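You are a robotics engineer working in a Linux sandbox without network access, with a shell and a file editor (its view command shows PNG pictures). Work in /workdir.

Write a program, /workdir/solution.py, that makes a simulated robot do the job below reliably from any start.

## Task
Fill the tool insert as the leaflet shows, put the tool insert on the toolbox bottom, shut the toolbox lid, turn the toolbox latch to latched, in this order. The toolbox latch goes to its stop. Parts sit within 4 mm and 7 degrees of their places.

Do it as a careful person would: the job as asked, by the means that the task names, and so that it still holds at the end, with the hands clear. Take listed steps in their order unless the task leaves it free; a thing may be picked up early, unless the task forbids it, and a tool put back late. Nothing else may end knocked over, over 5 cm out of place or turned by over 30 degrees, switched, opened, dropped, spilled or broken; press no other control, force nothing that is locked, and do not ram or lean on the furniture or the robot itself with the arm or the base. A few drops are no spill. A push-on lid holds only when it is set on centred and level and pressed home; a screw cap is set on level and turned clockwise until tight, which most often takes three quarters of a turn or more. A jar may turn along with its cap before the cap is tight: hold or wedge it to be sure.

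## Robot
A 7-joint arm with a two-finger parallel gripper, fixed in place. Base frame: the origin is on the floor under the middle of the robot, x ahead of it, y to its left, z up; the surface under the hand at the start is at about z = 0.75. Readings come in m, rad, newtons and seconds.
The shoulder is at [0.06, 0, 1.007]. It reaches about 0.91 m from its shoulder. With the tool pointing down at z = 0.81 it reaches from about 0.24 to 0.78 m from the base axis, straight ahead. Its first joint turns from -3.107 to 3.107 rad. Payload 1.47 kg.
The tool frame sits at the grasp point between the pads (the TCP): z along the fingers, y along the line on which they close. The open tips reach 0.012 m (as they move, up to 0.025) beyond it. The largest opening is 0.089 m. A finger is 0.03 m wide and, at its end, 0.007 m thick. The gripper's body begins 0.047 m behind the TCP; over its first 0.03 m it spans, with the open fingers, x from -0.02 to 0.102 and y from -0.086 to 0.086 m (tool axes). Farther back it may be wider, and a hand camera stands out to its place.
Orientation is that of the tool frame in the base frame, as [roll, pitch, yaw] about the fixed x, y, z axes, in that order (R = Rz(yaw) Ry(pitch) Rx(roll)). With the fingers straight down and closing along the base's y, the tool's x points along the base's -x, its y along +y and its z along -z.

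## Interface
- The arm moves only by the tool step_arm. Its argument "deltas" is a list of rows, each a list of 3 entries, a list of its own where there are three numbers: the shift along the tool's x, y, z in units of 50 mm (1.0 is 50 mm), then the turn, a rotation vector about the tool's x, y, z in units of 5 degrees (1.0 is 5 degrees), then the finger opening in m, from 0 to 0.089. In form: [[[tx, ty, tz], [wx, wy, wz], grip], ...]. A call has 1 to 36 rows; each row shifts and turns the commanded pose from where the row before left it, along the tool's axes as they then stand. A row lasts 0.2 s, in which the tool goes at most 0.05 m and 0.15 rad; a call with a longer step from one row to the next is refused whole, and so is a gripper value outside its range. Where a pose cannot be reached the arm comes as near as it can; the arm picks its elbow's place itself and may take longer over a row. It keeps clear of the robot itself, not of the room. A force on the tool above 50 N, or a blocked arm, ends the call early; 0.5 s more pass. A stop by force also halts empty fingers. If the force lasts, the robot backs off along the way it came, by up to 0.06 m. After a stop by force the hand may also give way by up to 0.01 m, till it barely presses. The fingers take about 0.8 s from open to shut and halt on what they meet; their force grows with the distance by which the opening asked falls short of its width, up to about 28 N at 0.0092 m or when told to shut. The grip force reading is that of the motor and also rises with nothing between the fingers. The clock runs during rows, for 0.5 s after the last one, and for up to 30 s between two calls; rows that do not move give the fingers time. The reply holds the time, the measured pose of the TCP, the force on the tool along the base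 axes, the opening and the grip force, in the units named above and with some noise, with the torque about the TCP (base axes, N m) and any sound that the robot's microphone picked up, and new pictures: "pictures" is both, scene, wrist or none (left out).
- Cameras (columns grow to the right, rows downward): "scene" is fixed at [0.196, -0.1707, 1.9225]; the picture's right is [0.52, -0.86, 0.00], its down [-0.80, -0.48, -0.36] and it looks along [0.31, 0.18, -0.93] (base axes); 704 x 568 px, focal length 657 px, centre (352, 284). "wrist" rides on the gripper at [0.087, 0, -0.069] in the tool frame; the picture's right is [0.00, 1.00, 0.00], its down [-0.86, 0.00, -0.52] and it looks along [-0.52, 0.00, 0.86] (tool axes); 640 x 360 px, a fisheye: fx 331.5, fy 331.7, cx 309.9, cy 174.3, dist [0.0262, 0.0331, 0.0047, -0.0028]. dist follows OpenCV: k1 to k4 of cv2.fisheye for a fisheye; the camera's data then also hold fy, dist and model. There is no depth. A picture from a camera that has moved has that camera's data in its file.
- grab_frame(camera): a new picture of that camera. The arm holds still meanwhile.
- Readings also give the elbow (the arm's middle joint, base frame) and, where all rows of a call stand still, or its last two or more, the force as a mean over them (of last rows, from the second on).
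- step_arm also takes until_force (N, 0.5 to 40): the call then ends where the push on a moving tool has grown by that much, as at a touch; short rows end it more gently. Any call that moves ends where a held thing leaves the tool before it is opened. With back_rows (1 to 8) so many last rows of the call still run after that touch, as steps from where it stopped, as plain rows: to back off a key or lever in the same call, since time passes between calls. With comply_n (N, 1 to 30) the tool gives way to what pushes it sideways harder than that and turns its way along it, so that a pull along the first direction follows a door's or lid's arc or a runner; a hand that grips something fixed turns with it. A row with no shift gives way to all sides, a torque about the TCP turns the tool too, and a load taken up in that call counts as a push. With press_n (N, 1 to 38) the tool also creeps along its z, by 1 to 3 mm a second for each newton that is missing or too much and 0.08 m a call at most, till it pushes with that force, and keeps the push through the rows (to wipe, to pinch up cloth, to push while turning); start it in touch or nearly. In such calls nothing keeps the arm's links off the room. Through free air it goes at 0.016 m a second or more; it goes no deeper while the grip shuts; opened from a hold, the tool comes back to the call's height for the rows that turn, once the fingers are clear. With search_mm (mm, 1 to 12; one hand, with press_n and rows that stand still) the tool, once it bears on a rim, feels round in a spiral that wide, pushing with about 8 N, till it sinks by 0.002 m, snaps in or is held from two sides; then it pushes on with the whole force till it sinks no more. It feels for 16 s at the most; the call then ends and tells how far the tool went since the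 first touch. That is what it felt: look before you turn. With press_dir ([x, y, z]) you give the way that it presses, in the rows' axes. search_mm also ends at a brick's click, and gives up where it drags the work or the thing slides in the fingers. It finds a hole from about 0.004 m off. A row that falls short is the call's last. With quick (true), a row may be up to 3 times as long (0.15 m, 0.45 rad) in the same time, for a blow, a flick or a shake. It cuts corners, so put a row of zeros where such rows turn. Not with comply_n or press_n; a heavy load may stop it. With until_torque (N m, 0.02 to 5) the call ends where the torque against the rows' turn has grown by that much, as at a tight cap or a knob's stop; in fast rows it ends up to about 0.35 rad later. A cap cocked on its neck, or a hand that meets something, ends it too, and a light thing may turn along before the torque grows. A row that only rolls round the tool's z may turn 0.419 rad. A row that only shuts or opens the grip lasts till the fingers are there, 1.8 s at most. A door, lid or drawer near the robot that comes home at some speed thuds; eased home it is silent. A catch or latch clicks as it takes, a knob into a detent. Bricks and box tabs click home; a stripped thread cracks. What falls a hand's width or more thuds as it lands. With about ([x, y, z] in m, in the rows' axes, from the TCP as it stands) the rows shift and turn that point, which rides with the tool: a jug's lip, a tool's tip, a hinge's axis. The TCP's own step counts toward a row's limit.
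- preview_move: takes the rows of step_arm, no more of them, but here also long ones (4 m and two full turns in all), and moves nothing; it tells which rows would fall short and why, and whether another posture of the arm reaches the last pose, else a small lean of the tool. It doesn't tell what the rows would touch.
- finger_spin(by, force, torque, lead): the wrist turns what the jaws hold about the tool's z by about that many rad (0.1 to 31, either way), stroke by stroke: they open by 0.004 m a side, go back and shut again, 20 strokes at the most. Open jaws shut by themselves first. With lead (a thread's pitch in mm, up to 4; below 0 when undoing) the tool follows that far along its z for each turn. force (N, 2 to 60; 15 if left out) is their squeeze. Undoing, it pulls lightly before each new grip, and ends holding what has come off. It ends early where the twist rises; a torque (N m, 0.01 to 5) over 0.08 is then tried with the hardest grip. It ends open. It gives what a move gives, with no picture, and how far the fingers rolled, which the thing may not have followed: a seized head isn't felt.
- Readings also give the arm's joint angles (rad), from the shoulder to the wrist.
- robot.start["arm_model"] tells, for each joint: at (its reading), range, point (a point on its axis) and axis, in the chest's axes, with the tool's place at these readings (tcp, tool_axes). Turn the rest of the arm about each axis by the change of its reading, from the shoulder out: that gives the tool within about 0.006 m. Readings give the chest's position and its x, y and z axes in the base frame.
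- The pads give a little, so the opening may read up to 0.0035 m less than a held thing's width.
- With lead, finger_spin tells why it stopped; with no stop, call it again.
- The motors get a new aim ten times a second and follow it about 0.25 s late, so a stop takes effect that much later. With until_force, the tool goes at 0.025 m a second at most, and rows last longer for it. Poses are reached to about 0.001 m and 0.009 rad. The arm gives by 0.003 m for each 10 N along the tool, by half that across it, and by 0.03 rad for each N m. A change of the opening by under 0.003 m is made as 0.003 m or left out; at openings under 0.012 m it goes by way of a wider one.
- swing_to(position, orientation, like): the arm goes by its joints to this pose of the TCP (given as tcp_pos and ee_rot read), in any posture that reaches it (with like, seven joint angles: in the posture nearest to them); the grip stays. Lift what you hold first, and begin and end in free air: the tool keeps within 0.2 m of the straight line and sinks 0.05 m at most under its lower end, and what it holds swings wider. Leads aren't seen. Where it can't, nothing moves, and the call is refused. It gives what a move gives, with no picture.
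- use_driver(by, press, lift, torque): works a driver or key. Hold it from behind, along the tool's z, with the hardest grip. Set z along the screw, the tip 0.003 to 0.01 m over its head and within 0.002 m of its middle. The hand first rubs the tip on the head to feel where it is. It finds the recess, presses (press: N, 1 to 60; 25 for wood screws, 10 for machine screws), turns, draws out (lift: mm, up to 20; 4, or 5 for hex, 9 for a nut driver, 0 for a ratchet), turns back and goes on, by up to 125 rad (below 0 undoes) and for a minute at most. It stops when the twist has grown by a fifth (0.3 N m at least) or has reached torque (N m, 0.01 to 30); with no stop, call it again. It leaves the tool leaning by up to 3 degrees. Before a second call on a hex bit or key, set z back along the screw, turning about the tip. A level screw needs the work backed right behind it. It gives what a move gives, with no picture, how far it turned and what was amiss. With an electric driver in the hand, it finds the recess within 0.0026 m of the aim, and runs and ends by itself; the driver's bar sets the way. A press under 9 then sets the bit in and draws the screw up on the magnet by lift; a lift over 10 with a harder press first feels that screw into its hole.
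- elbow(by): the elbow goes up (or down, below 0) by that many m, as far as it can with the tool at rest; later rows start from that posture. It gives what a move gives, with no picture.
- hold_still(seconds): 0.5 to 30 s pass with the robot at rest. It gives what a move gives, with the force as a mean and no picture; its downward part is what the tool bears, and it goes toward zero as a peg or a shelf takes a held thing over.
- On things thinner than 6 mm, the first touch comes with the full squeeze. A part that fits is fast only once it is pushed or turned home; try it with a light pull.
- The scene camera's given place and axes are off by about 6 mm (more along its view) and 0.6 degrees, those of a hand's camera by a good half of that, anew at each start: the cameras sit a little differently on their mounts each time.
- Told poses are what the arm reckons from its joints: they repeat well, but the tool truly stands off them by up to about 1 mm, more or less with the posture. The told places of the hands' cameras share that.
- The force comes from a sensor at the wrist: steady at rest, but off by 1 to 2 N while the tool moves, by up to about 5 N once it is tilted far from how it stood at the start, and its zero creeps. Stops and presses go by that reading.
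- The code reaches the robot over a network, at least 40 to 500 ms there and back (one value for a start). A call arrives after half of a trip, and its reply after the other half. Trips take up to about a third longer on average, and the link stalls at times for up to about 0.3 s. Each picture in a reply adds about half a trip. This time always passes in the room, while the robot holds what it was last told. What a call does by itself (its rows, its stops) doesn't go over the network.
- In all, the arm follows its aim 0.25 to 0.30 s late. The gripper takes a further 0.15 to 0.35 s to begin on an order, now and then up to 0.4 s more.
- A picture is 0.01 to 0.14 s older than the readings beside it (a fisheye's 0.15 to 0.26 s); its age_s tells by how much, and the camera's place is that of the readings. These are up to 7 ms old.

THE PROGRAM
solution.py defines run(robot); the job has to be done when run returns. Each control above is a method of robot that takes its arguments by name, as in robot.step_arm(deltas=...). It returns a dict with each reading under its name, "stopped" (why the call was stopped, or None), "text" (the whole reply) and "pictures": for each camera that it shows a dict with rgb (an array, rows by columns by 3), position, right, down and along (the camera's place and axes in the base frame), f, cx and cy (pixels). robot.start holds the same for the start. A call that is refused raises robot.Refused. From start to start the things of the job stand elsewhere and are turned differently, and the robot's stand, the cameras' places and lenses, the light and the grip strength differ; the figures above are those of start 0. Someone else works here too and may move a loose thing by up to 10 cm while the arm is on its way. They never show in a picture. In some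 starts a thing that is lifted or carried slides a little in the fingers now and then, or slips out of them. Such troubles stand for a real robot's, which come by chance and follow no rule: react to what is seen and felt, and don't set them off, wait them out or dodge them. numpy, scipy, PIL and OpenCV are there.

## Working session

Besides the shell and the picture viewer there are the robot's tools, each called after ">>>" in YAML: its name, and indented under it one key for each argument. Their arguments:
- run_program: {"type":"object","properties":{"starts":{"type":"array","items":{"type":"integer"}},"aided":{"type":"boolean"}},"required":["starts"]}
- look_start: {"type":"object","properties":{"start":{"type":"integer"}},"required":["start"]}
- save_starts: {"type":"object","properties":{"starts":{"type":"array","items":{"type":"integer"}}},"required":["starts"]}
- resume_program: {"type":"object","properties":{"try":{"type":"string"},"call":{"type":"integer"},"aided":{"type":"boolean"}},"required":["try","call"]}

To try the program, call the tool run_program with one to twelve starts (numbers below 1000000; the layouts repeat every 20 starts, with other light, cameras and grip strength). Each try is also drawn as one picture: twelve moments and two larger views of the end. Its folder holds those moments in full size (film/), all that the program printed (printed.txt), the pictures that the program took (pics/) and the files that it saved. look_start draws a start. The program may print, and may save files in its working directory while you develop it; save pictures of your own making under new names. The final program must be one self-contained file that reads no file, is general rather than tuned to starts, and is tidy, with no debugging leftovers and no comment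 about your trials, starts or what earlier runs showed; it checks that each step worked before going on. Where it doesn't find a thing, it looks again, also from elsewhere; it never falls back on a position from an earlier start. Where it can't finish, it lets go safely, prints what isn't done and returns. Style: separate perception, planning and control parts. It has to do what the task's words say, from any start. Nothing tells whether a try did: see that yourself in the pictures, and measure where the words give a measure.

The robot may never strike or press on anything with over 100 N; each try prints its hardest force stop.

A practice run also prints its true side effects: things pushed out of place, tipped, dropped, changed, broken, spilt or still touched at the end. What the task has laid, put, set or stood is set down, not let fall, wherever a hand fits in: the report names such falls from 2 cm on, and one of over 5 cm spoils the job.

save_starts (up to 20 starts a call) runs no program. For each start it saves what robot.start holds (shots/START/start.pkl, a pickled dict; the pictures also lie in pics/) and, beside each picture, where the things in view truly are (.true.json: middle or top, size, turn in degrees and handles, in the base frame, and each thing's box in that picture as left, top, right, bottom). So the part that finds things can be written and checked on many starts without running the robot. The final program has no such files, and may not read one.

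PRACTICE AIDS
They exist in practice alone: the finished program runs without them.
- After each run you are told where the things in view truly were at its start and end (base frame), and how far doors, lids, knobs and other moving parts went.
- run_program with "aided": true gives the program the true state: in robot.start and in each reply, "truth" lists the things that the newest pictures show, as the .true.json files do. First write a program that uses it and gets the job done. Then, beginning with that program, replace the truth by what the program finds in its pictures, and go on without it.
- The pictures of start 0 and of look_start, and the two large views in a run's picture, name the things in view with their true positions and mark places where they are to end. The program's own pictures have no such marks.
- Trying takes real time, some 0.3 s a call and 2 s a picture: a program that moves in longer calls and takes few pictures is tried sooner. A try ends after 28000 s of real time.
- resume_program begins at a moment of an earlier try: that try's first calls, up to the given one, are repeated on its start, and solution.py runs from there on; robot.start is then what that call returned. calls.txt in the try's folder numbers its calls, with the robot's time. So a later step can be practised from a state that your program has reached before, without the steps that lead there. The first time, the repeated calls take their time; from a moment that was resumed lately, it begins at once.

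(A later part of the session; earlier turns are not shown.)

```bash
mkdir -p /workdir/dev; cd /workdir/dev; cat > lib0.py <<'EOF'
import numpy as np, pickle, cv2
from scipy.spatial.transform import Rotation as Rot

def down_R(yaw, tilt=0.0, roll=0.0):
    """fingers down; yaw = direction in which the camera looks (tool -x); tilt>0 swings fingers toward that direction"""
    R = Rot.from_euler('z', yaw).as_matrix() @ np.diag([-1., 1., -1.])
    return R @ Rot.from_rotvec([0, -tilt, 0]).as_matrix() @ Rot.from_rotvec([roll,0,0]).as_matrix()
CAM = np.array([0.087, 0, -0.069]); ALONG = np.array([-0.518, 0, 0.855])
class Arm:
    def __init__(s, robot):
        s.robot = robot; s.log = []; s.grip = min(0.089, robot.start['finger_gap']); s.take(robot.start)
    def take(s, r):
        s.r = r; s.p = np.array(r['tcp_pos']); s.R = Rot.from_euler('xyz', r['ee_rot']).as_matrix()
        s.log.append({k: v for k, v in r.items()})
        return r
    def rows(s, p, R, grip=None, step=0.04, turn=0.13, p0=None, R0=None):
        p0 = s.p if p0 is None else p0; R0 = s.R if R0 is None else R0
        if grip is not None: s.grip = grip
        w = Rot.from_matrix(R0.T @ R).as_rotvec(); d = np.asarray(p) - p0
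        n = max(1, int(np.ceil(max(np.linalg.norm(d) / step, np.linalg.norm(w) / turn))))
        out = []; Rc = R0
        for i in range(n):
            out.append([list(map(float, Rc.T @ d / n / 0.05)), list(map(float, w / n / np.radians(5))), float(s.grip)])
            Rc = Rc @ Rot.from_rotvec(w / n).as_matrix()
        return out
    def go(s, p, R=None, grip=None, step=0.04, turn=0.13, pictures='none', still=0, **kw):
        R = s.R if R is None else R
        rows = s.rows(p, R, grip, step, turn) + [[[0,0,0],[0,0,0],float(s.grip)]]*still
        while rows:
            part, rows = rows[:36], rows[36:]
            r = s.take(s.robot.step_arm(deltas=part, pictures=pictures if not rows else 'none', **kw))
            if r['stopped']: break
        e = s.p - p
        print('go', np.round(p,4), 'err mm', np.round(e*1000,1), 'rot', np.round(np.degrees(Rot.from_matrix(R.T@s.R).as_rotvec()),2), 'F', r['wrist_force'], 'gap', r['finger_gap'], r['grasp_force'], 't', r['t'], r['stopped'] or '')
        return r
    def look(s, target, dist, yaw, tilt=0.0, roll=0.0, **kw):
        R = down_R(yaw, tilt, roll)
        p = np.asarray(target) - R @ (ALONG * dist) - R @ CAM
        return s.go(p, R, pictures='wrist', still=2, **kw)
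    def save(s): pickle.dump(s.log, open('log.pkl', 'wb'))
def truth(r): return {t['name']: t for t in r.get('truth', [])}
EOF
cat > e1.py <<'EOF'
def run(robot):
    a = Arm(robot); D = np.radians
    print(type(robot.start['truth']), list(robot.start.keys()))
    try:
        # leaflet
        for y in (0.0, -0.13, -0.26):
            for (x,z) in ((0.93,0.93),(0.85,0.81)):
                r = a.look([x, y, z], 0.25, 0, D(10))
        print(r['text'])
        a.go([0.55,0,1.05], down_R(0))
        c = np.array([0.577,-0.005,0.76])
        for yaw, tilt, d in ((-10,-31,0.25),(-10,0,0.22),(-100,0,0.25),(-100,-31,0.25),(80,0,0.25),(80,-31,0.25)):
            a.go(a.p*[1,1,0]+[0,0,1.0], down_R(D(yaw)))
            a.look(c, d, D(yaw), D(tilt))
        a.go([0.55,0,1.05], down_R(0))
        for y in (0.06,0,-0.08):
            a.look(c+[0,y,0], 0.18, D(-10), D(0))
            a.look(c+[0,y,0], 0.17, D(-10), D(-25))
        a.look([0.72,-0.02,0.77], 0.18, 0, 0)
        a.look([0.72,-0.02,0.77], 0.18, 0, D(-25))
        for q in ([0.501,-0.235],[0.659,-0.266],[0.633,-0.423],[0.573,-0.522]):
            a.look(q+[0.755], 0.18, 0, D(-10))
        a.go([0.45,0,1.1], down_R(0))
        a.look([0.63,0.291,0.8], 0.36, D(-9), 0)
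        a.look([0.56,0.3,0.82], 0.2, D(-9), D(0))
        a.look([0.56,0.3,0.82], 0.2, D(-9), D(35))
        a.look([0.56,0.3,0.82], 0.2, D(-60), D(25))
    finally:
        a.save()
EOF
cat lib0.py e1.py > ../solution.py
```

```text
(no output)
```

>>> run_program:
  starts: [10]
  aided: true

```text
start 10: the program ran to its end; ended at 89 s after 37 calls; force stops 0; side effects: none; picture: runs/002_start10/film.png
truly, at the start (base frame, m): tool insert middle [0.577, -0.005, 0.782], turned -100.0 degrees; big cross-head screwdriver middle [0.501, -0.235, 0.76], turned -103.0 degrees; mains tester screwdriver middle [0.659, -0.266, 0.756], turned -40.0 degrees; slim flat screwdriver middle [0.633, -0.423, 0.755], turned 92.0 degrees; slim cross-head screwdriver middle [0.573, -0.522, 0.755], turned 13.0 degrees; red wrench socket middle [0.732, -0.055, 0.771], turned -55.0 degrees; yellow wrench socket middle [0.672, -0.008, 0.771], turned -118.0 degrees; green wrench socket middle [0.719, -0.015, 0.771], turned 6.0 degrees; white wrench socket middle [0.766, -0.056, 0.771], turned 16.0 degrees; purple wrench socket middle [0.748, 0.001, 0.771], turned -90.0 degrees; pink wrench socket middle [0.692, -0.045, 0.771], turned -90.0 degrees; toolbox bottom top [0.63, 0.291, 0.754], turned -99.0 degrees; toolbox lid middle [0.775, 0.269, 0.897], turned to 120.0 degrees (shut 0.0, open 120.0); toolbox latch middle [0.565, 0.301, 0.81], turned to 160.0 degrees (shut 0.0, open 160.0)
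truly, at the end (base frame, m): tool insert middle [0.577, -0.005, 0.782], turned -100.0 degrees; big cross-head screwdriver middle [0.501, -0.235, 0.76], turned -103.0 degrees; mains tester screwdriver middle [0.659, -0.266, 0.756], turned -40.0 degrees; slim flat screwdriver middle [0.633, -0.423, 0.755], turned 92.0 degrees; slim cross-head screwdriver middle [0.573, -0.522, 0.755], turned 13.0 degrees; red wrench socket middle [0.732, -0.055, 0.771], turned -55.0 degrees; yellow wrench socket middle [0.672, -0.008, 0.771], turned -118.0 degrees; green wrench socket middle [0.719, -0.015, 0.771], turned 6.0 degrees; white wrench socket middle [0.766, -0.056, 0.771], turned 16.0 degrees; purple wrench socket middle [0.748, 0.001, 0.771], turned -90.0 degrees; pink wrench socket middle [0.692, -0.045, 0.771], turned -90.0 degrees; toolbox bottom top [0.63, 0.291, 0.754], turned -99.0 degrees; toolbox lid middle [0.775, 0.269, 0.897], turned to 120.0 degrees (shut 0.0, open 120.0); toolbox latch middle [0.565, 0.301, 0.81], turned to 160.0 degrees (shut 0.0, open 160.0); toolbox middle [0.638, 0.29, 0.797], turned -99.0 degrees; left tray link middle [0.702, 0.412, 0.851], turned to 120.0 degrees (shut 0.0, open 120.0)
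truly, parts that move: toolbox lid turns from 0 (shut) to 120 (open) degrees: 120 at the start, 120 to 120 on the way, 120 at the end; toolbox latch turns from 0 (shut) to 160 (open) degrees: 160 at the start, 160 to 160 on the way, 160 at the end; right tray link turns from 0 (shut) to 120 (open) degrees: 120 at the start, 120 to 120 on the way, 120 at the end; toolbox tray turns from 0 (shut) to 120 (open) degrees: 120 at the start, 120 to 120 on the way, 120 at the end; tester flag label turns from 0 (shut) to 170 (open) degrees: 4 at the start, 4 to 4 on the way, 4 at the end; left tray link turns from 0 (shut) to 120 (open) degrees: 120 at the start, 120 to 120 on the way, 120 at the end
-0.0469  0.9048] err mm [ 0.9  3.8 72.2] rot [-1.190e+01  2.000e-02  4.332e+01] F [0.0, 0.0, 0.0] gap 0.0888 0.2 t 42.4 
go [ 0.5705 -0.0431  1.    ] err mm [  0.    0.  -23.1] rot [-1.190e+01  2.000e-02  4.332e+01] F [0.0, 0.0, -0.2] gap 0.0888 0.0 t 43.8 
go [0.5836 0.0325 0.906 ] err mm [-12.6 -75.7  69.1] rot [-23.75 -29.08  38.99] F [-0.2, 0.2, -0.1] gap 0.0888 0.0 t 45.0 
go [0.55 0.   1.05] err mm [-1.  -0.1  0.4] rot [ 0.09 -0.29 -0.09] F [-0.4, -0.1, -0.4] gap 0.0888 0.1 t 47.4 
go [0.5709 0.0561 0.8449] err mm [-0.4  0.6 -0.5] rot [-0.09  0.   -0.17] F [0.1, 0.2, 0.1] gap 0.0888 0.0 t 50.0 
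go [0.6078 0.0496 0.8296] err mm [ 0.1 -0.5  0.2] rot [0.08 0.27 0.26] F [-0.2, 0.2, 0.2] gap 0.0888 0.0 t 52.3 
go [ 0.5709 -0.0039  0.8449] err mm [ 0.3  0.1 -0.6] rot [ 0.02 -0.06  0.  ] F [0.0, 0.5, 0.0] gap 0.0888 0.1 t 54.6 
go [ 0.6078 -0.0104  0.8296] err mm [-0.6  0.3 -0.1] rot [-0.08 -0.19  0.11] F [-0.3, 0.2, -0.2] gap 0.0888 0.0 t 57.1 
go [ 0.5709 -0.0839  0.8449] err mm [ 0.9 -0.4  0.4] rot [ 0.09 -0.   -0.28] F [-0.1, 0.1, -0.2] gap 0.0888 0.1 t 59.4 
go [ 0.6078 -0.0904  0.8296] err mm [-0.6 -0.2 -0. ] rot [-0.09  0.21  0.  ] F [-0.1, 0.1, -0.1] gap 0.0888 0.1 t 61.8 
go [ 0.7138 -0.02    0.8549] err mm [ 0.2 -0.4  0.2] rot [0.09 0.   0.09] F [-0.1, 0.3, -0.3] gap 0.0888 0.0 t 64.2 
go [ 0.7502 -0.02    0.8496] err mm [-21.4  -3.    2.4] rot [ -0.71 -14.63  -0.11] F [-0.4, -0.7, -0.4] gap 0.0888 0.1 t 65.8 
go [ 0.5096 -0.235   0.8397] err mm [0.5 2.4 2.6] rot [0.6  0.08 0.02] F [0.2, -0.2, 0.4] gap 0.0888 0.1 t 69.3 
go [ 0.6676 -0.266   0.8397] err mm [-29.7   5.6   0.7] rot [ 0.09 -0.09  0.03] F [-0.1, 0.2, -0.1] gap 0.0888 0.0 t 71.4 
go [ 0.6416 -0.423   0.8397] err mm [ -3.5 162.2   0.5] rot [ 0.09 -0.2   0.03] F [-0.2, 0.2, -0.1] gap 0.0888 0.1 t 72.7 
go [ 0.5816 -0.522   0.8397] err mm [ 55.  257.9   0.7] rot [-0.11 -0.2   0.48] F [-0.1, 0.2, 0.0] gap 0.0888 0.1 t 74.1 
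go [0.45 0.   1.1 ] err mm [ 0.   0.9 -0.7] rot [ 0.49 -0.23 -0.2 ] F [-0.1, 0.2, -0.3] gap 0.0888 0.1 t 77.5 
go [0.5317 0.3066 1.0388] err mm [ 1.  -0.5  0.8] rot [-0.26  0.4   0.09] F [0.2, 0.0, -0.1] gap 0.0888 0.0 t 80.7 
go [0.5436 0.3026 0.922 ] err mm [ 0.3 -0.2 -0.3] rot [-0.21 -0.    0.2 ] F [-0.1, 0.1, 0.1] gap 0.0888 0.0 t 82.8 
go [0.4888 0.3113 0.894 ] err mm [-0.4  0.2 -0. ] rot [ 0.27 -0.01 -0.07] F [0.1, 0.1, -0.2] gap 0.0888 0.0 t 85.4 
go [0.5309 0.3504 0.9054] err mm [-0.6 -0.6  0.1] rot [-0.12 -0.33 -0.45] F [-0.1, 0.2, -0.3] gap 0.0888 0.0 t 88.3
```

```bash
cd /workdir/runs/002_start10; ls . pics film; head -c 5000 printed.txt; cat calls.txt | head -20 | cut -c1-200
```

```text
.:
calls.txt
film
film.png
log.pkl
pics
printed.txt
solution.py

film:
00_0s.png
01_7s.png
02_19s.png
03_26s.png
04_32s.png
05_41s.png
06_55s.png
07_62s.png
08_69s.png
09_78s.png
10_88s.png
11_89s.png

pics:
000_scene.json
000_scene.png
000_wrist.json
000_wrist.png
001_wrist.json
001_wrist.png
002_wrist.json
002_wrist.png
004_wrist.json
004_wrist.png
005_wrist.json
005_wrist.png
006_wrist.json
006_wrist.png
008_wrist.json
008_wrist.png
012_wrist.json
012_wrist.png
014_wrist.json
014_wrist.png
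017_wrist.json
017_wrist.png
020_wrist.json
020_wrist.png
023_wrist.json
023_wrist.png
025_wrist.json
025_wrist.png
028_wrist.json
028_wrist.png
029_wrist.json
029_wrist.png
030_wrist.json
030_wrist.png
032_wrist.json
032_wrist.png
033_wrist.json
033_wrist.png
034_wrist.json
034_wrist.png
036_wrist.json
036_wrist.png
037_wrist.json
037_wrist.png
038_wrist.json
038_wrist.png
040_wrist.json
040_wrist.png
041_wrist.json
041_wrist.png
042_wrist.json
042_wrist.png
045_wrist.json
045_wrist.png
046_wrist.json
046_wrist.png
048_wrist.json
048_wrist.png
049_wrist.json
049_wrist.png
<class 'list'> ['stopped', 'text', 't', 'tcp_pos', 'ee_rot', 'wrist_force', 'moment', 'finger_gap', 'grasp_force', 'joint angles', 'elbow', 'chest position', 'chest axes', 'truth', 'pictures', 'arm_model']
go [0.863  0.     1.0652] err mm [-135.5   70.8   30.9] rot [-0.21  2.09 -0.03] F [-0.1, 0.3, 0.1] gap 0.0888 0.0 t 4.5 
go [0.783  0.     0.9452] err mm [-0.9 -0.1  0.3] rot [0.11 0.2  0.09] F [0.2, 0.0, 0.0] gap 0.0888 0.1 t 7.0 
go [ 0.863  -0.13    1.0652] err mm [-65.6 104.4 -97.3] rot [ 0.39 -0.08  0.09] F [-0.1, -0.1, -0.1] gap 0.0888 0.1 t 8.9 
go [ 0.783  -0.13    0.9452] err mm [ 0.6 -1.1  0.4] rot [-0.08 -0.03  0.09] F [-0.1, 0.2, 0.2] gap 0.0888 0.2 t 11.9 
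go [ 0.863  -0.26    1.0652] err mm [ -77.8  123.2 -114.6] rot [-0.19 -0.49  0.09] F [-0.3, 0.1, 0.0] gap 0.0888 0.0 t 13.7 
go [ 0.783  -0.26    0.9452] err mm [ -0.  114.2   4.5] rot [-0.25 -0.49  0.09] F [0.1, 0.6, 0.2] gap 0.0888 0.0 t 15.1 
t: 15.1
tcp_pos: [0.783, -0.1458, 0.9497]
ee_rot: [3.137, 0.183, 3.14]
wrist_force: [0.1, 0.6, 0.2]
moment: [-0.1, 0.02, -0.02]
finger_gap: 0.0888
grasp_force: 0.0
joint angles: [-0.541, 1.316, 1.656, 0.597, -1.504, 1.644, -3.065]
elbow: [0.329, -0.1009, 1.085]
out of reach, approached as far as the arm can: row 1 (row 1: joint 7 at its end (1 is at the shoulder); short by 0.021 m and 0.0 rad)
joints allow a turn about the tool's z of: [6.109, 0.0]
chest position: [-0.0, -0.0, 1.0071]
chest axes: [[1.0, 0.0, 0.0], [0.0, 1.0, 0.0], [0.0, 0.0, 1.0]]
go [0.55 0.   1.05] err mm [ 0.1  0.7 -1.4] rot [ 0.21 -0.4   0.09] F [-0.1, 0.0, 0.2] gap 0.0888 0.1 t 17.9 
go [5.501e-01 7.000e-04 1.000e+00] err mm [ 0.3 -0.1  0.9] rot [-0.03  0.23  0.  ] F [-0.1, 0.6, 0.2] gap 0.0888 0.0 t 19.3 
go [ 0.6145 -0.0116  0.906 ] err mm [-0.8 -0.6 -0.6] rot [-0.09 -0.    0.1 ] F [-0.4, 0.1, 0.2] gap 0.0888 0.0 t 21.7 
go [ 0.6137 -0.0122  1.    ] err mm [ 0.7  0.2 -0.3] rot [0.32 0.12 0.17] F [-0.1, 0.0, 0.0] gap 0.0888 0.0 t 23.9 
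go [ 5.504e-01 -3.000e-04  8.791e-01] err mm [ 0.4  0.5 -0.1] rot [-0.32 -0.11 -0.28] F [-0.1, -0.1, 0.0] gap 0.0888 0.1 t 26.0 
go [5.508e-01 2.000e-04 1.000e+00] err mm [-0.2 -0.6  0.2] rot [-0.09 -0.11  0.19] F [-0.4, 0.1, -0.1] gap 0.0888 0.0 t 29.8 
go [0.5844 0.0369 0.9048] err mm [ 0.1  0.4 -0.3] rot [-0.09 -0.11  0.02] F [-0.1, 0.1, 0.2] gap 0.0888 0.0 t 31.8 
go [0.5845 0.0373 1.    ] err mm [-0.3 -0.2  0.1] rot [0.21 0.29 0.01] F [0.0, 0.2, 0.2] gap 0.0888 0.0 t 33.5 
go [ 0.5704 -0.0425  0.906 ] err mm [ 0.9 -1.   0.3] rot [ 0.08 -0.17 -0.18] F [-0.1, 0.2, 0.2] gap 0.0888 0.1 t 35.9 
go [ 0.5713 -0.0435  1.    ] err mm [ -0.7   0.7 -22.9] rot [-11.82  -0.19  43.25] F [-0.2, -0.3, 0.0] gap 0.0888 0.0 t 41.1 
go [ 0.5696 -0.0469  0.9048] err mm [ 0.9  3.8 72.2] rot [-1.190e+01  2.000e-02  4.332e+01] F [0.0, 0.0, 0.0] gap 0.0888 0.2 t 42.4 
go [ 0.5705 -0.0431  1.    ] err mm [  0.    0.  -23.1] rot [-1.190e+01  2.000e-02  4.332e+01] F [0.0, 0.0, -0.2] gap 0.0888 0.0 t 43.8 
go [0.5836 0.0325 0.906 ] err mm [-12.6 -75.7  69.1] rot [-23.75 -29.08  38.99] F [-0.2, 0.2, -0.1] gap 0.0888 0.0 t 45.0 
go [0.55 0.   1.05] err mm [-1.  -0.1  0.4] rot [ 0.09 -0.29 -0.09] F [-0.4, -0.1, -0.4] gap 0.0888 0.1 t 47.4 
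go [0.5709 0.0561 0.8449] err mm [-0.4  0.6 -0.5] rot [-0.09  0.   -0.17] F [0.1, 0.2, 0.1] gap 0.0888 0.0 t 50.0 
go [0.6078 0.0496 0.8296] err mm [ 0.1 -0.5  0.2] rot [0.08 0.27 0.26] F [-0.2, 0.2, 0.2] gap 0.0888 0.0 t 52.3 
go [ 0.5709 -0.0039  0.8449] err mm [ 0.3  0.1 -0.6] rot [ 0.02 -0.06  0.  ] F [0.0, 0.5, 0.0] gap 0.0888 0.1 t 54.6 
go [ 0.6078 -0.0104  0.8296] err mm [-0.6  0.3 -0.1] rot [-0.08 -0.19  0.11] F [-0.3, 0.2, -0.2] gap 0.0888 0.0 t 57.1 
go [ 0.5709 -0.0839  0.8449] err mm [ 0.9 -0.4  0.4] rot [ 0.09 -0.   -0.28] F [-0.1, 0.1, -0.2] gap 0.0888 0.1 t 59.4 
go [ 0.6078 -0.0904  0.8296] err mm [-0.6 -0.2 -0. ] rot [-0.09  0.21  0.  ] F [-0.1, 0.1, -0.1] gap 0.0888 0.1 t 61.8 
go [ 0.7138 -0.02    0.8549] err mm [ 0.2 -0.4  0.2] rot [0.09 0.   0.09] F [-0.1, 0.3, -0.3] gap 0.0888 0.0 t 64.2 
go [ 0.7502 -0.02    0.8496] err mm [-21.4  -3.    2.4] rot [ -0.71 -14.63  -0.11] F [-0.4, -0.7, -0.4] gap 0.0888 0.1 t 65.8 
go [ 0.5096 -0.235   0.8397] err mm [0.5 2.4 2.6] rot [0.6  0.08 0.02] F [0.2, -0.2, 0.4] gap 0.0888 0.1 t 69.3 
go [ 0.6676 -0.266   0.8397] err mm [-29.7   5.6   0.7] rot [ 0.09 -0.09  0.03] F [-0.1, 0.2, -0.1] gap 0.0888 0.0 t 71.4 
go [ 0.6416 -0.423   0.8397] err mm [ -3.5 162.2   0.5] rot [ 0.09 -0.2   0.03] F [-0.2, 0.2, -0.1] gap 0.0888 0.1 t 72.7 
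go [ 0.5816 -0.522   0.8397] err mm [ 55.  257.9   0.7] rot [-0.11 -0.2   0.48] F [-0.1, 0.2, 0.0] gap 0.0888 0.1 t 74.1 
go [0.45 0.   1.1 ] err mm [ 0.   0.9 -0.7] rot [ 0.49 -0.23 -0.2 ] F [-0.1, 0.2, -0.3] gap 0.0888 0.1 t 77.5 
go [0.5317 0.3066 1.0388] err mm [ 1.  -0.5  0.8] rot [-0.26  0.4   0.09] F [0.2, 0.0, -0.1] gap 0.0888 0.0 t 80.7 
go [0.5436 0.3026 0.922 ] err mm [ 0.3 -0.2 -0.3] rot [-0.21 -0.    0.2 ] F [-0.1, 0.1, 0.1] gap 0.0888 0.0 t 82.8 
go [0.4888 0.3113 0.894 ] err mm [-0.4  0.21 4.5 s step_arm
2 7.0 s step_arm
3 8.9 s step_arm
4 11.9 s step_arm
5 13.7 s step_arm
6 15.1 s step_arm
7 17.9 s step_arm
8 19.3 s step_arm
9 21.7 s step_arm
10 23.9 s step_arm
11 26.0 s step_arm
12 29.8 s step_arm
13 31.8 s step_arm
14 33.5 s step_arm
15 35.9 s step_arm
16 41.1 s step_arm
17 42.4 s step_arm
18 43.8 s step_arm
19 45.0 s step_arm
20 47.4 s step_arm
```

```bash
cd /workdir; cat > dev/mont.py <<'EOF'
import sys,cv2,numpy as np,glob
# mont.py out cols scale files...
out,cols,sc=sys.argv[1],int(sys.argv[2]),float(sys.argv[3])
ims=[]
for f in sys.argv[4:]:
    im=cv2.imread(f)
    im=cv2.resize(im,None,fx=sc,fy=sc,interpolation=cv2.INTER_CUBIC if sc>1 else cv2.INTER_AREA)
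    cv2.putText(im,f.split('/')[-1][:-4],(4,14),0,0.5,(0,255,255),1)
    ims.append(im)
h=max(i.shape[0] for i in ims);w=max(i.shape[1] for i in ims)
ims=[cv2.copyMakeBorder(i,0,h-i.shape[0],0,w-i.shape[1],0) for i in ims]
while len(ims)%cols: ims.append(ims[0]*0)
cv2.imwrite(out,np.vstack([np.hstack(ims[i:i+cols]) for i in range(0,len(ims),cols)]))
EOF
P=runs/002_start10/pics; python3 dev/mont.py v/a.png 2 1.25 $P/00[124568]_wrist.png;  python3 dev/mont.py v/b.png 2 1.25 $P/0{28,29,30,32,33,34}_wrist.png
```

```text
(no output)
```

View /workdir/v/a.png

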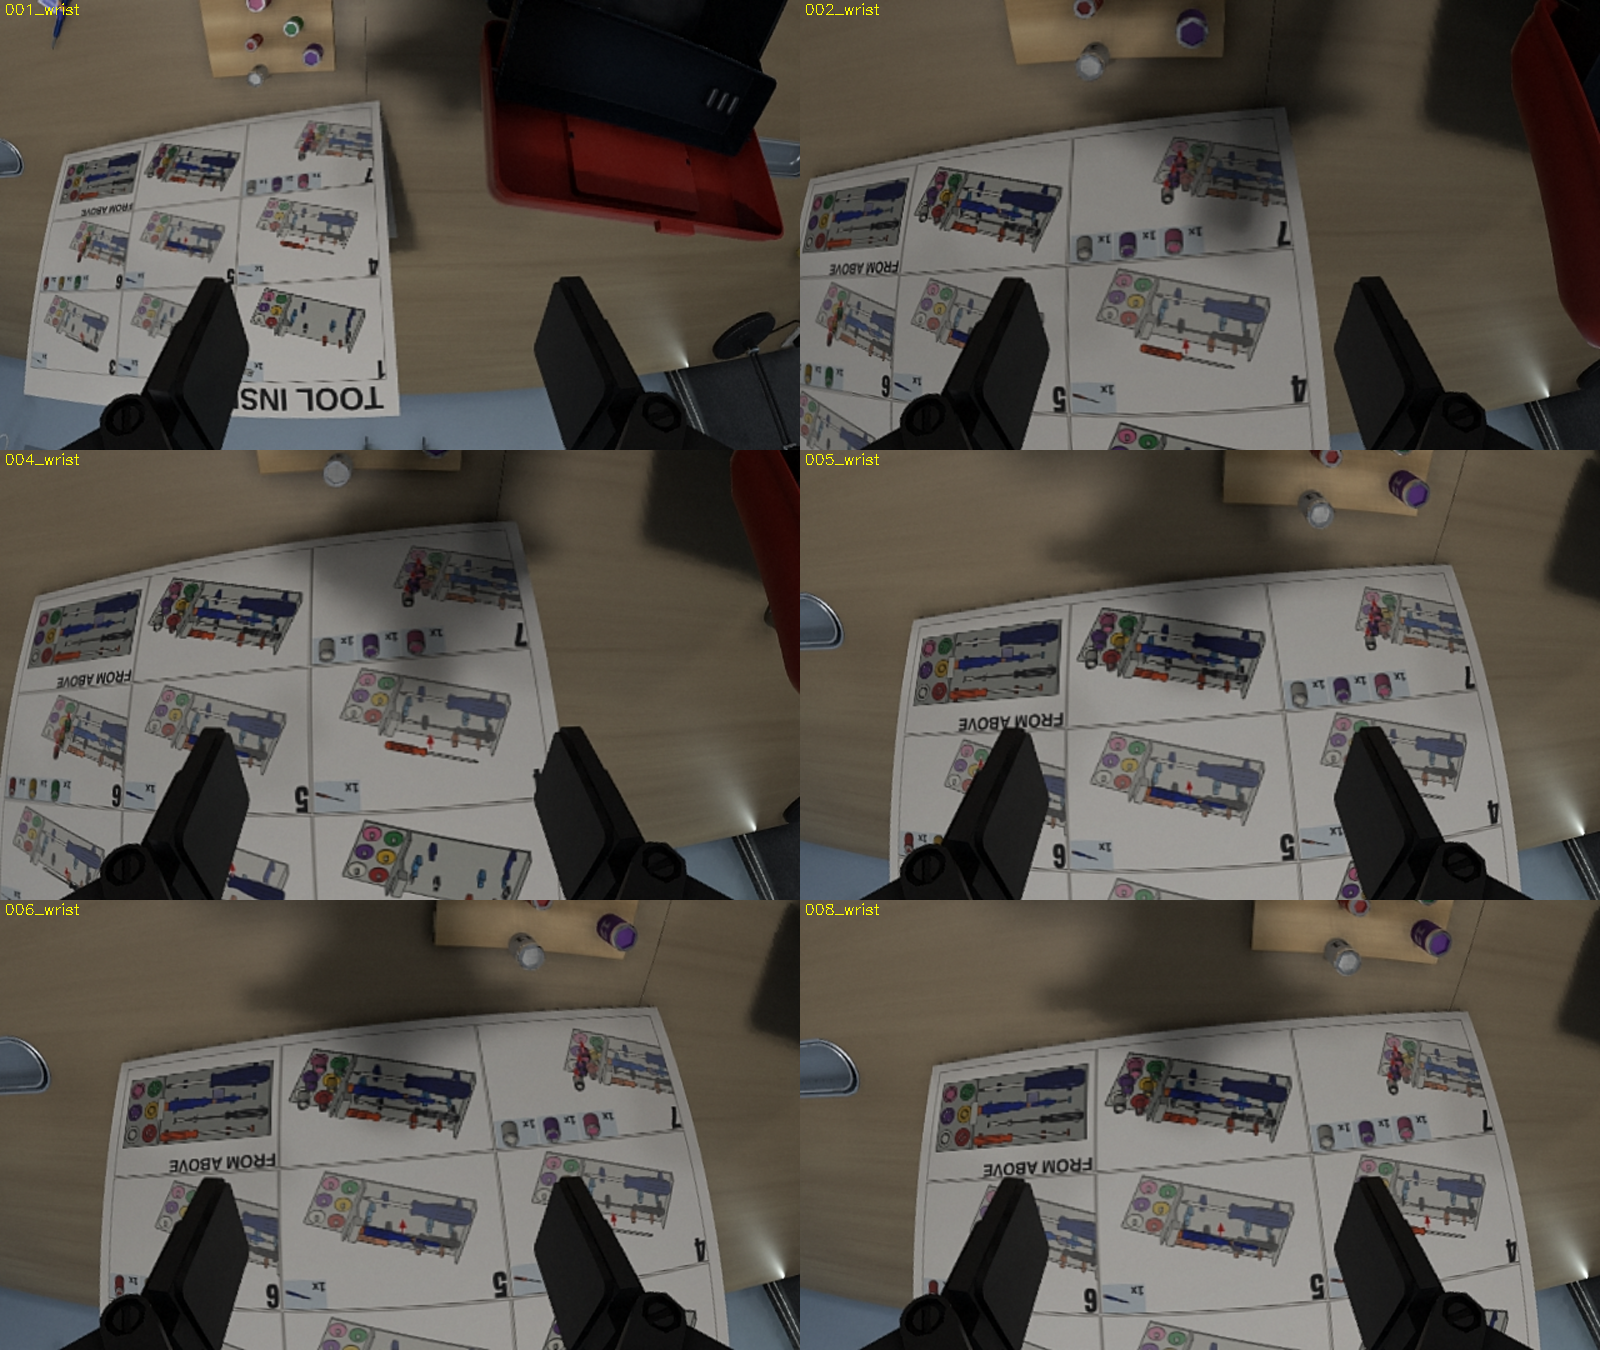

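View /workdir/v/b.png

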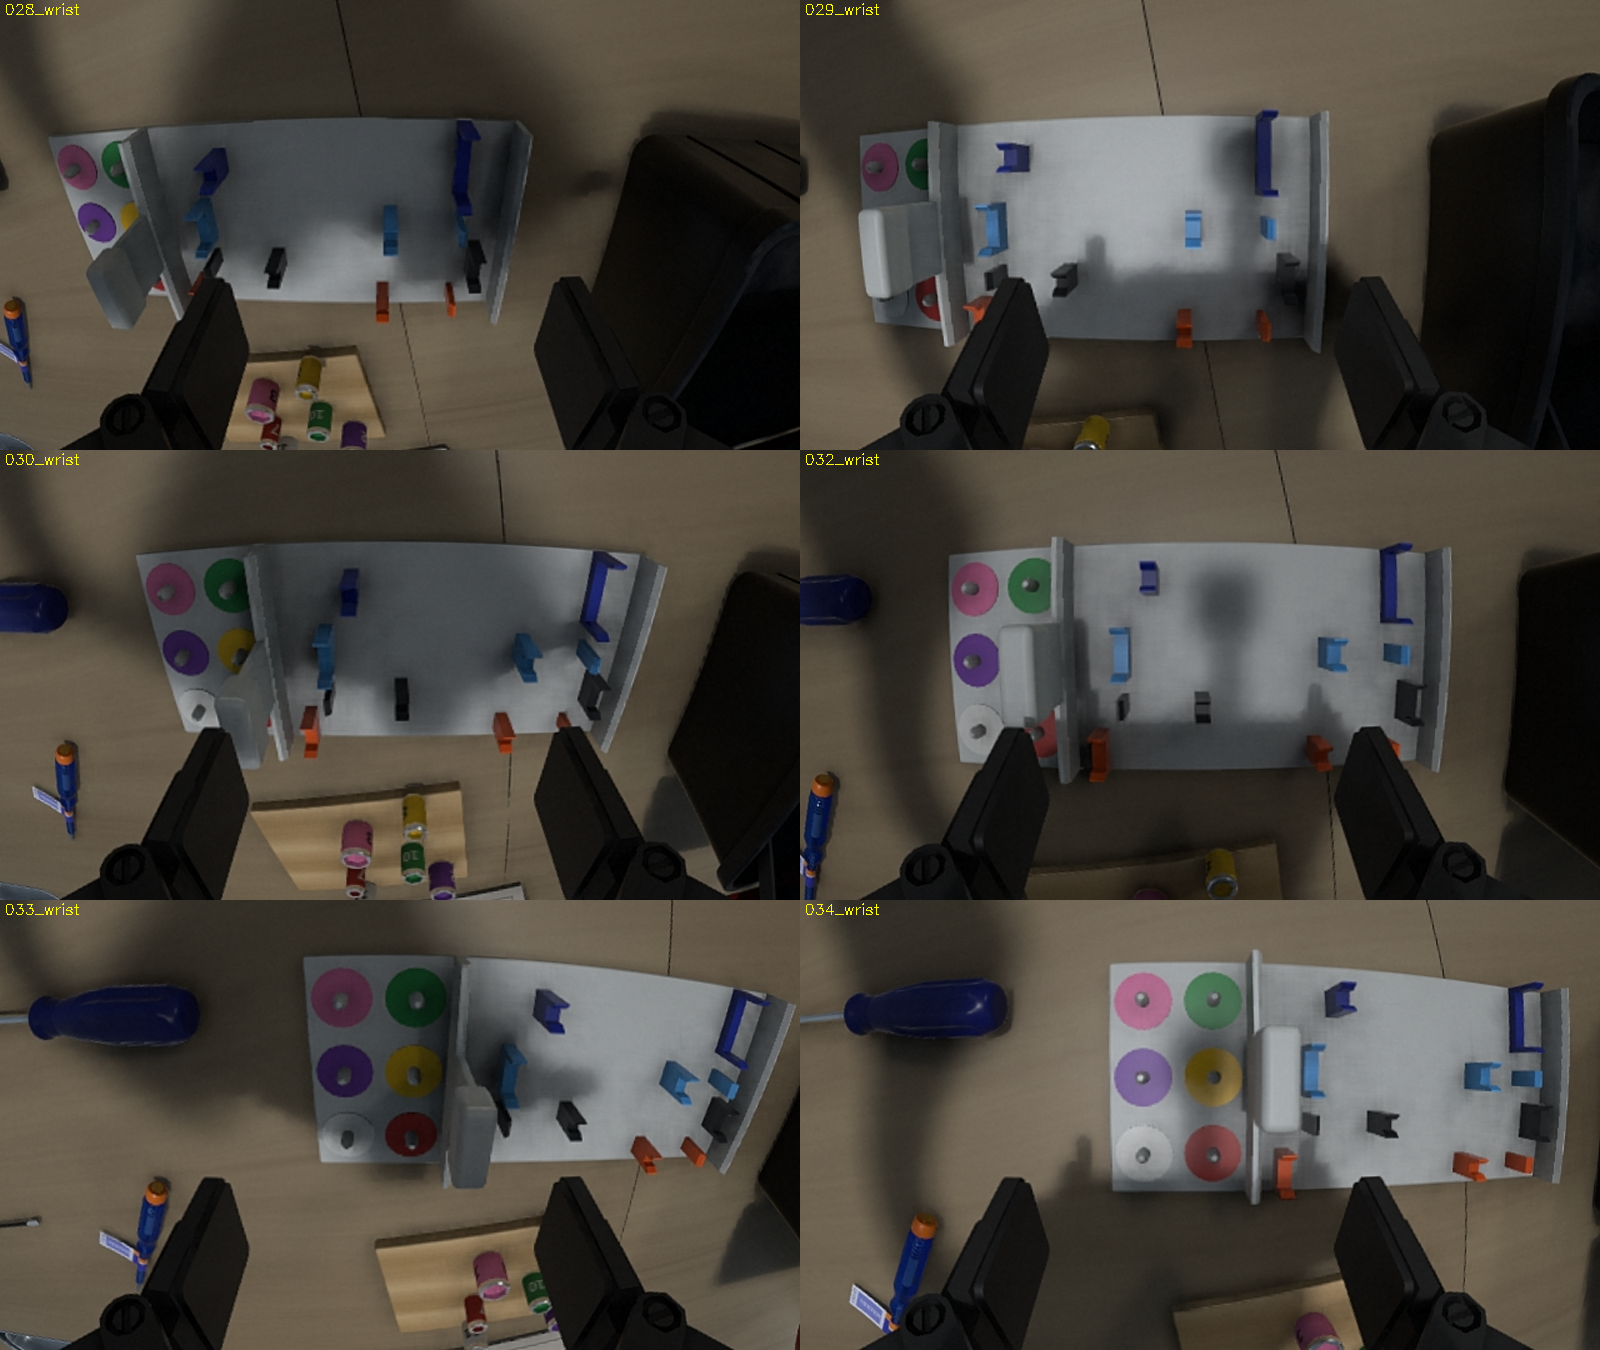

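```bash
cd /workdir; P=runs/002_start10/pics; python3 dev/mont.py v/a.png 2 1.25 $P/0{36,37,38,40}_wrist.png;  python3 dev/mont.py v/b.png 2 1.25 $P/0{45,46,48,49}_wrist.png; python3 -c "
import cv2,numpy as np
im=cv2.imread('v/b.png'); cv2.imwrite('v/b.png',(255*(im/255.)**0.5).astype('uint8'))"
```

```text
(no output)
```

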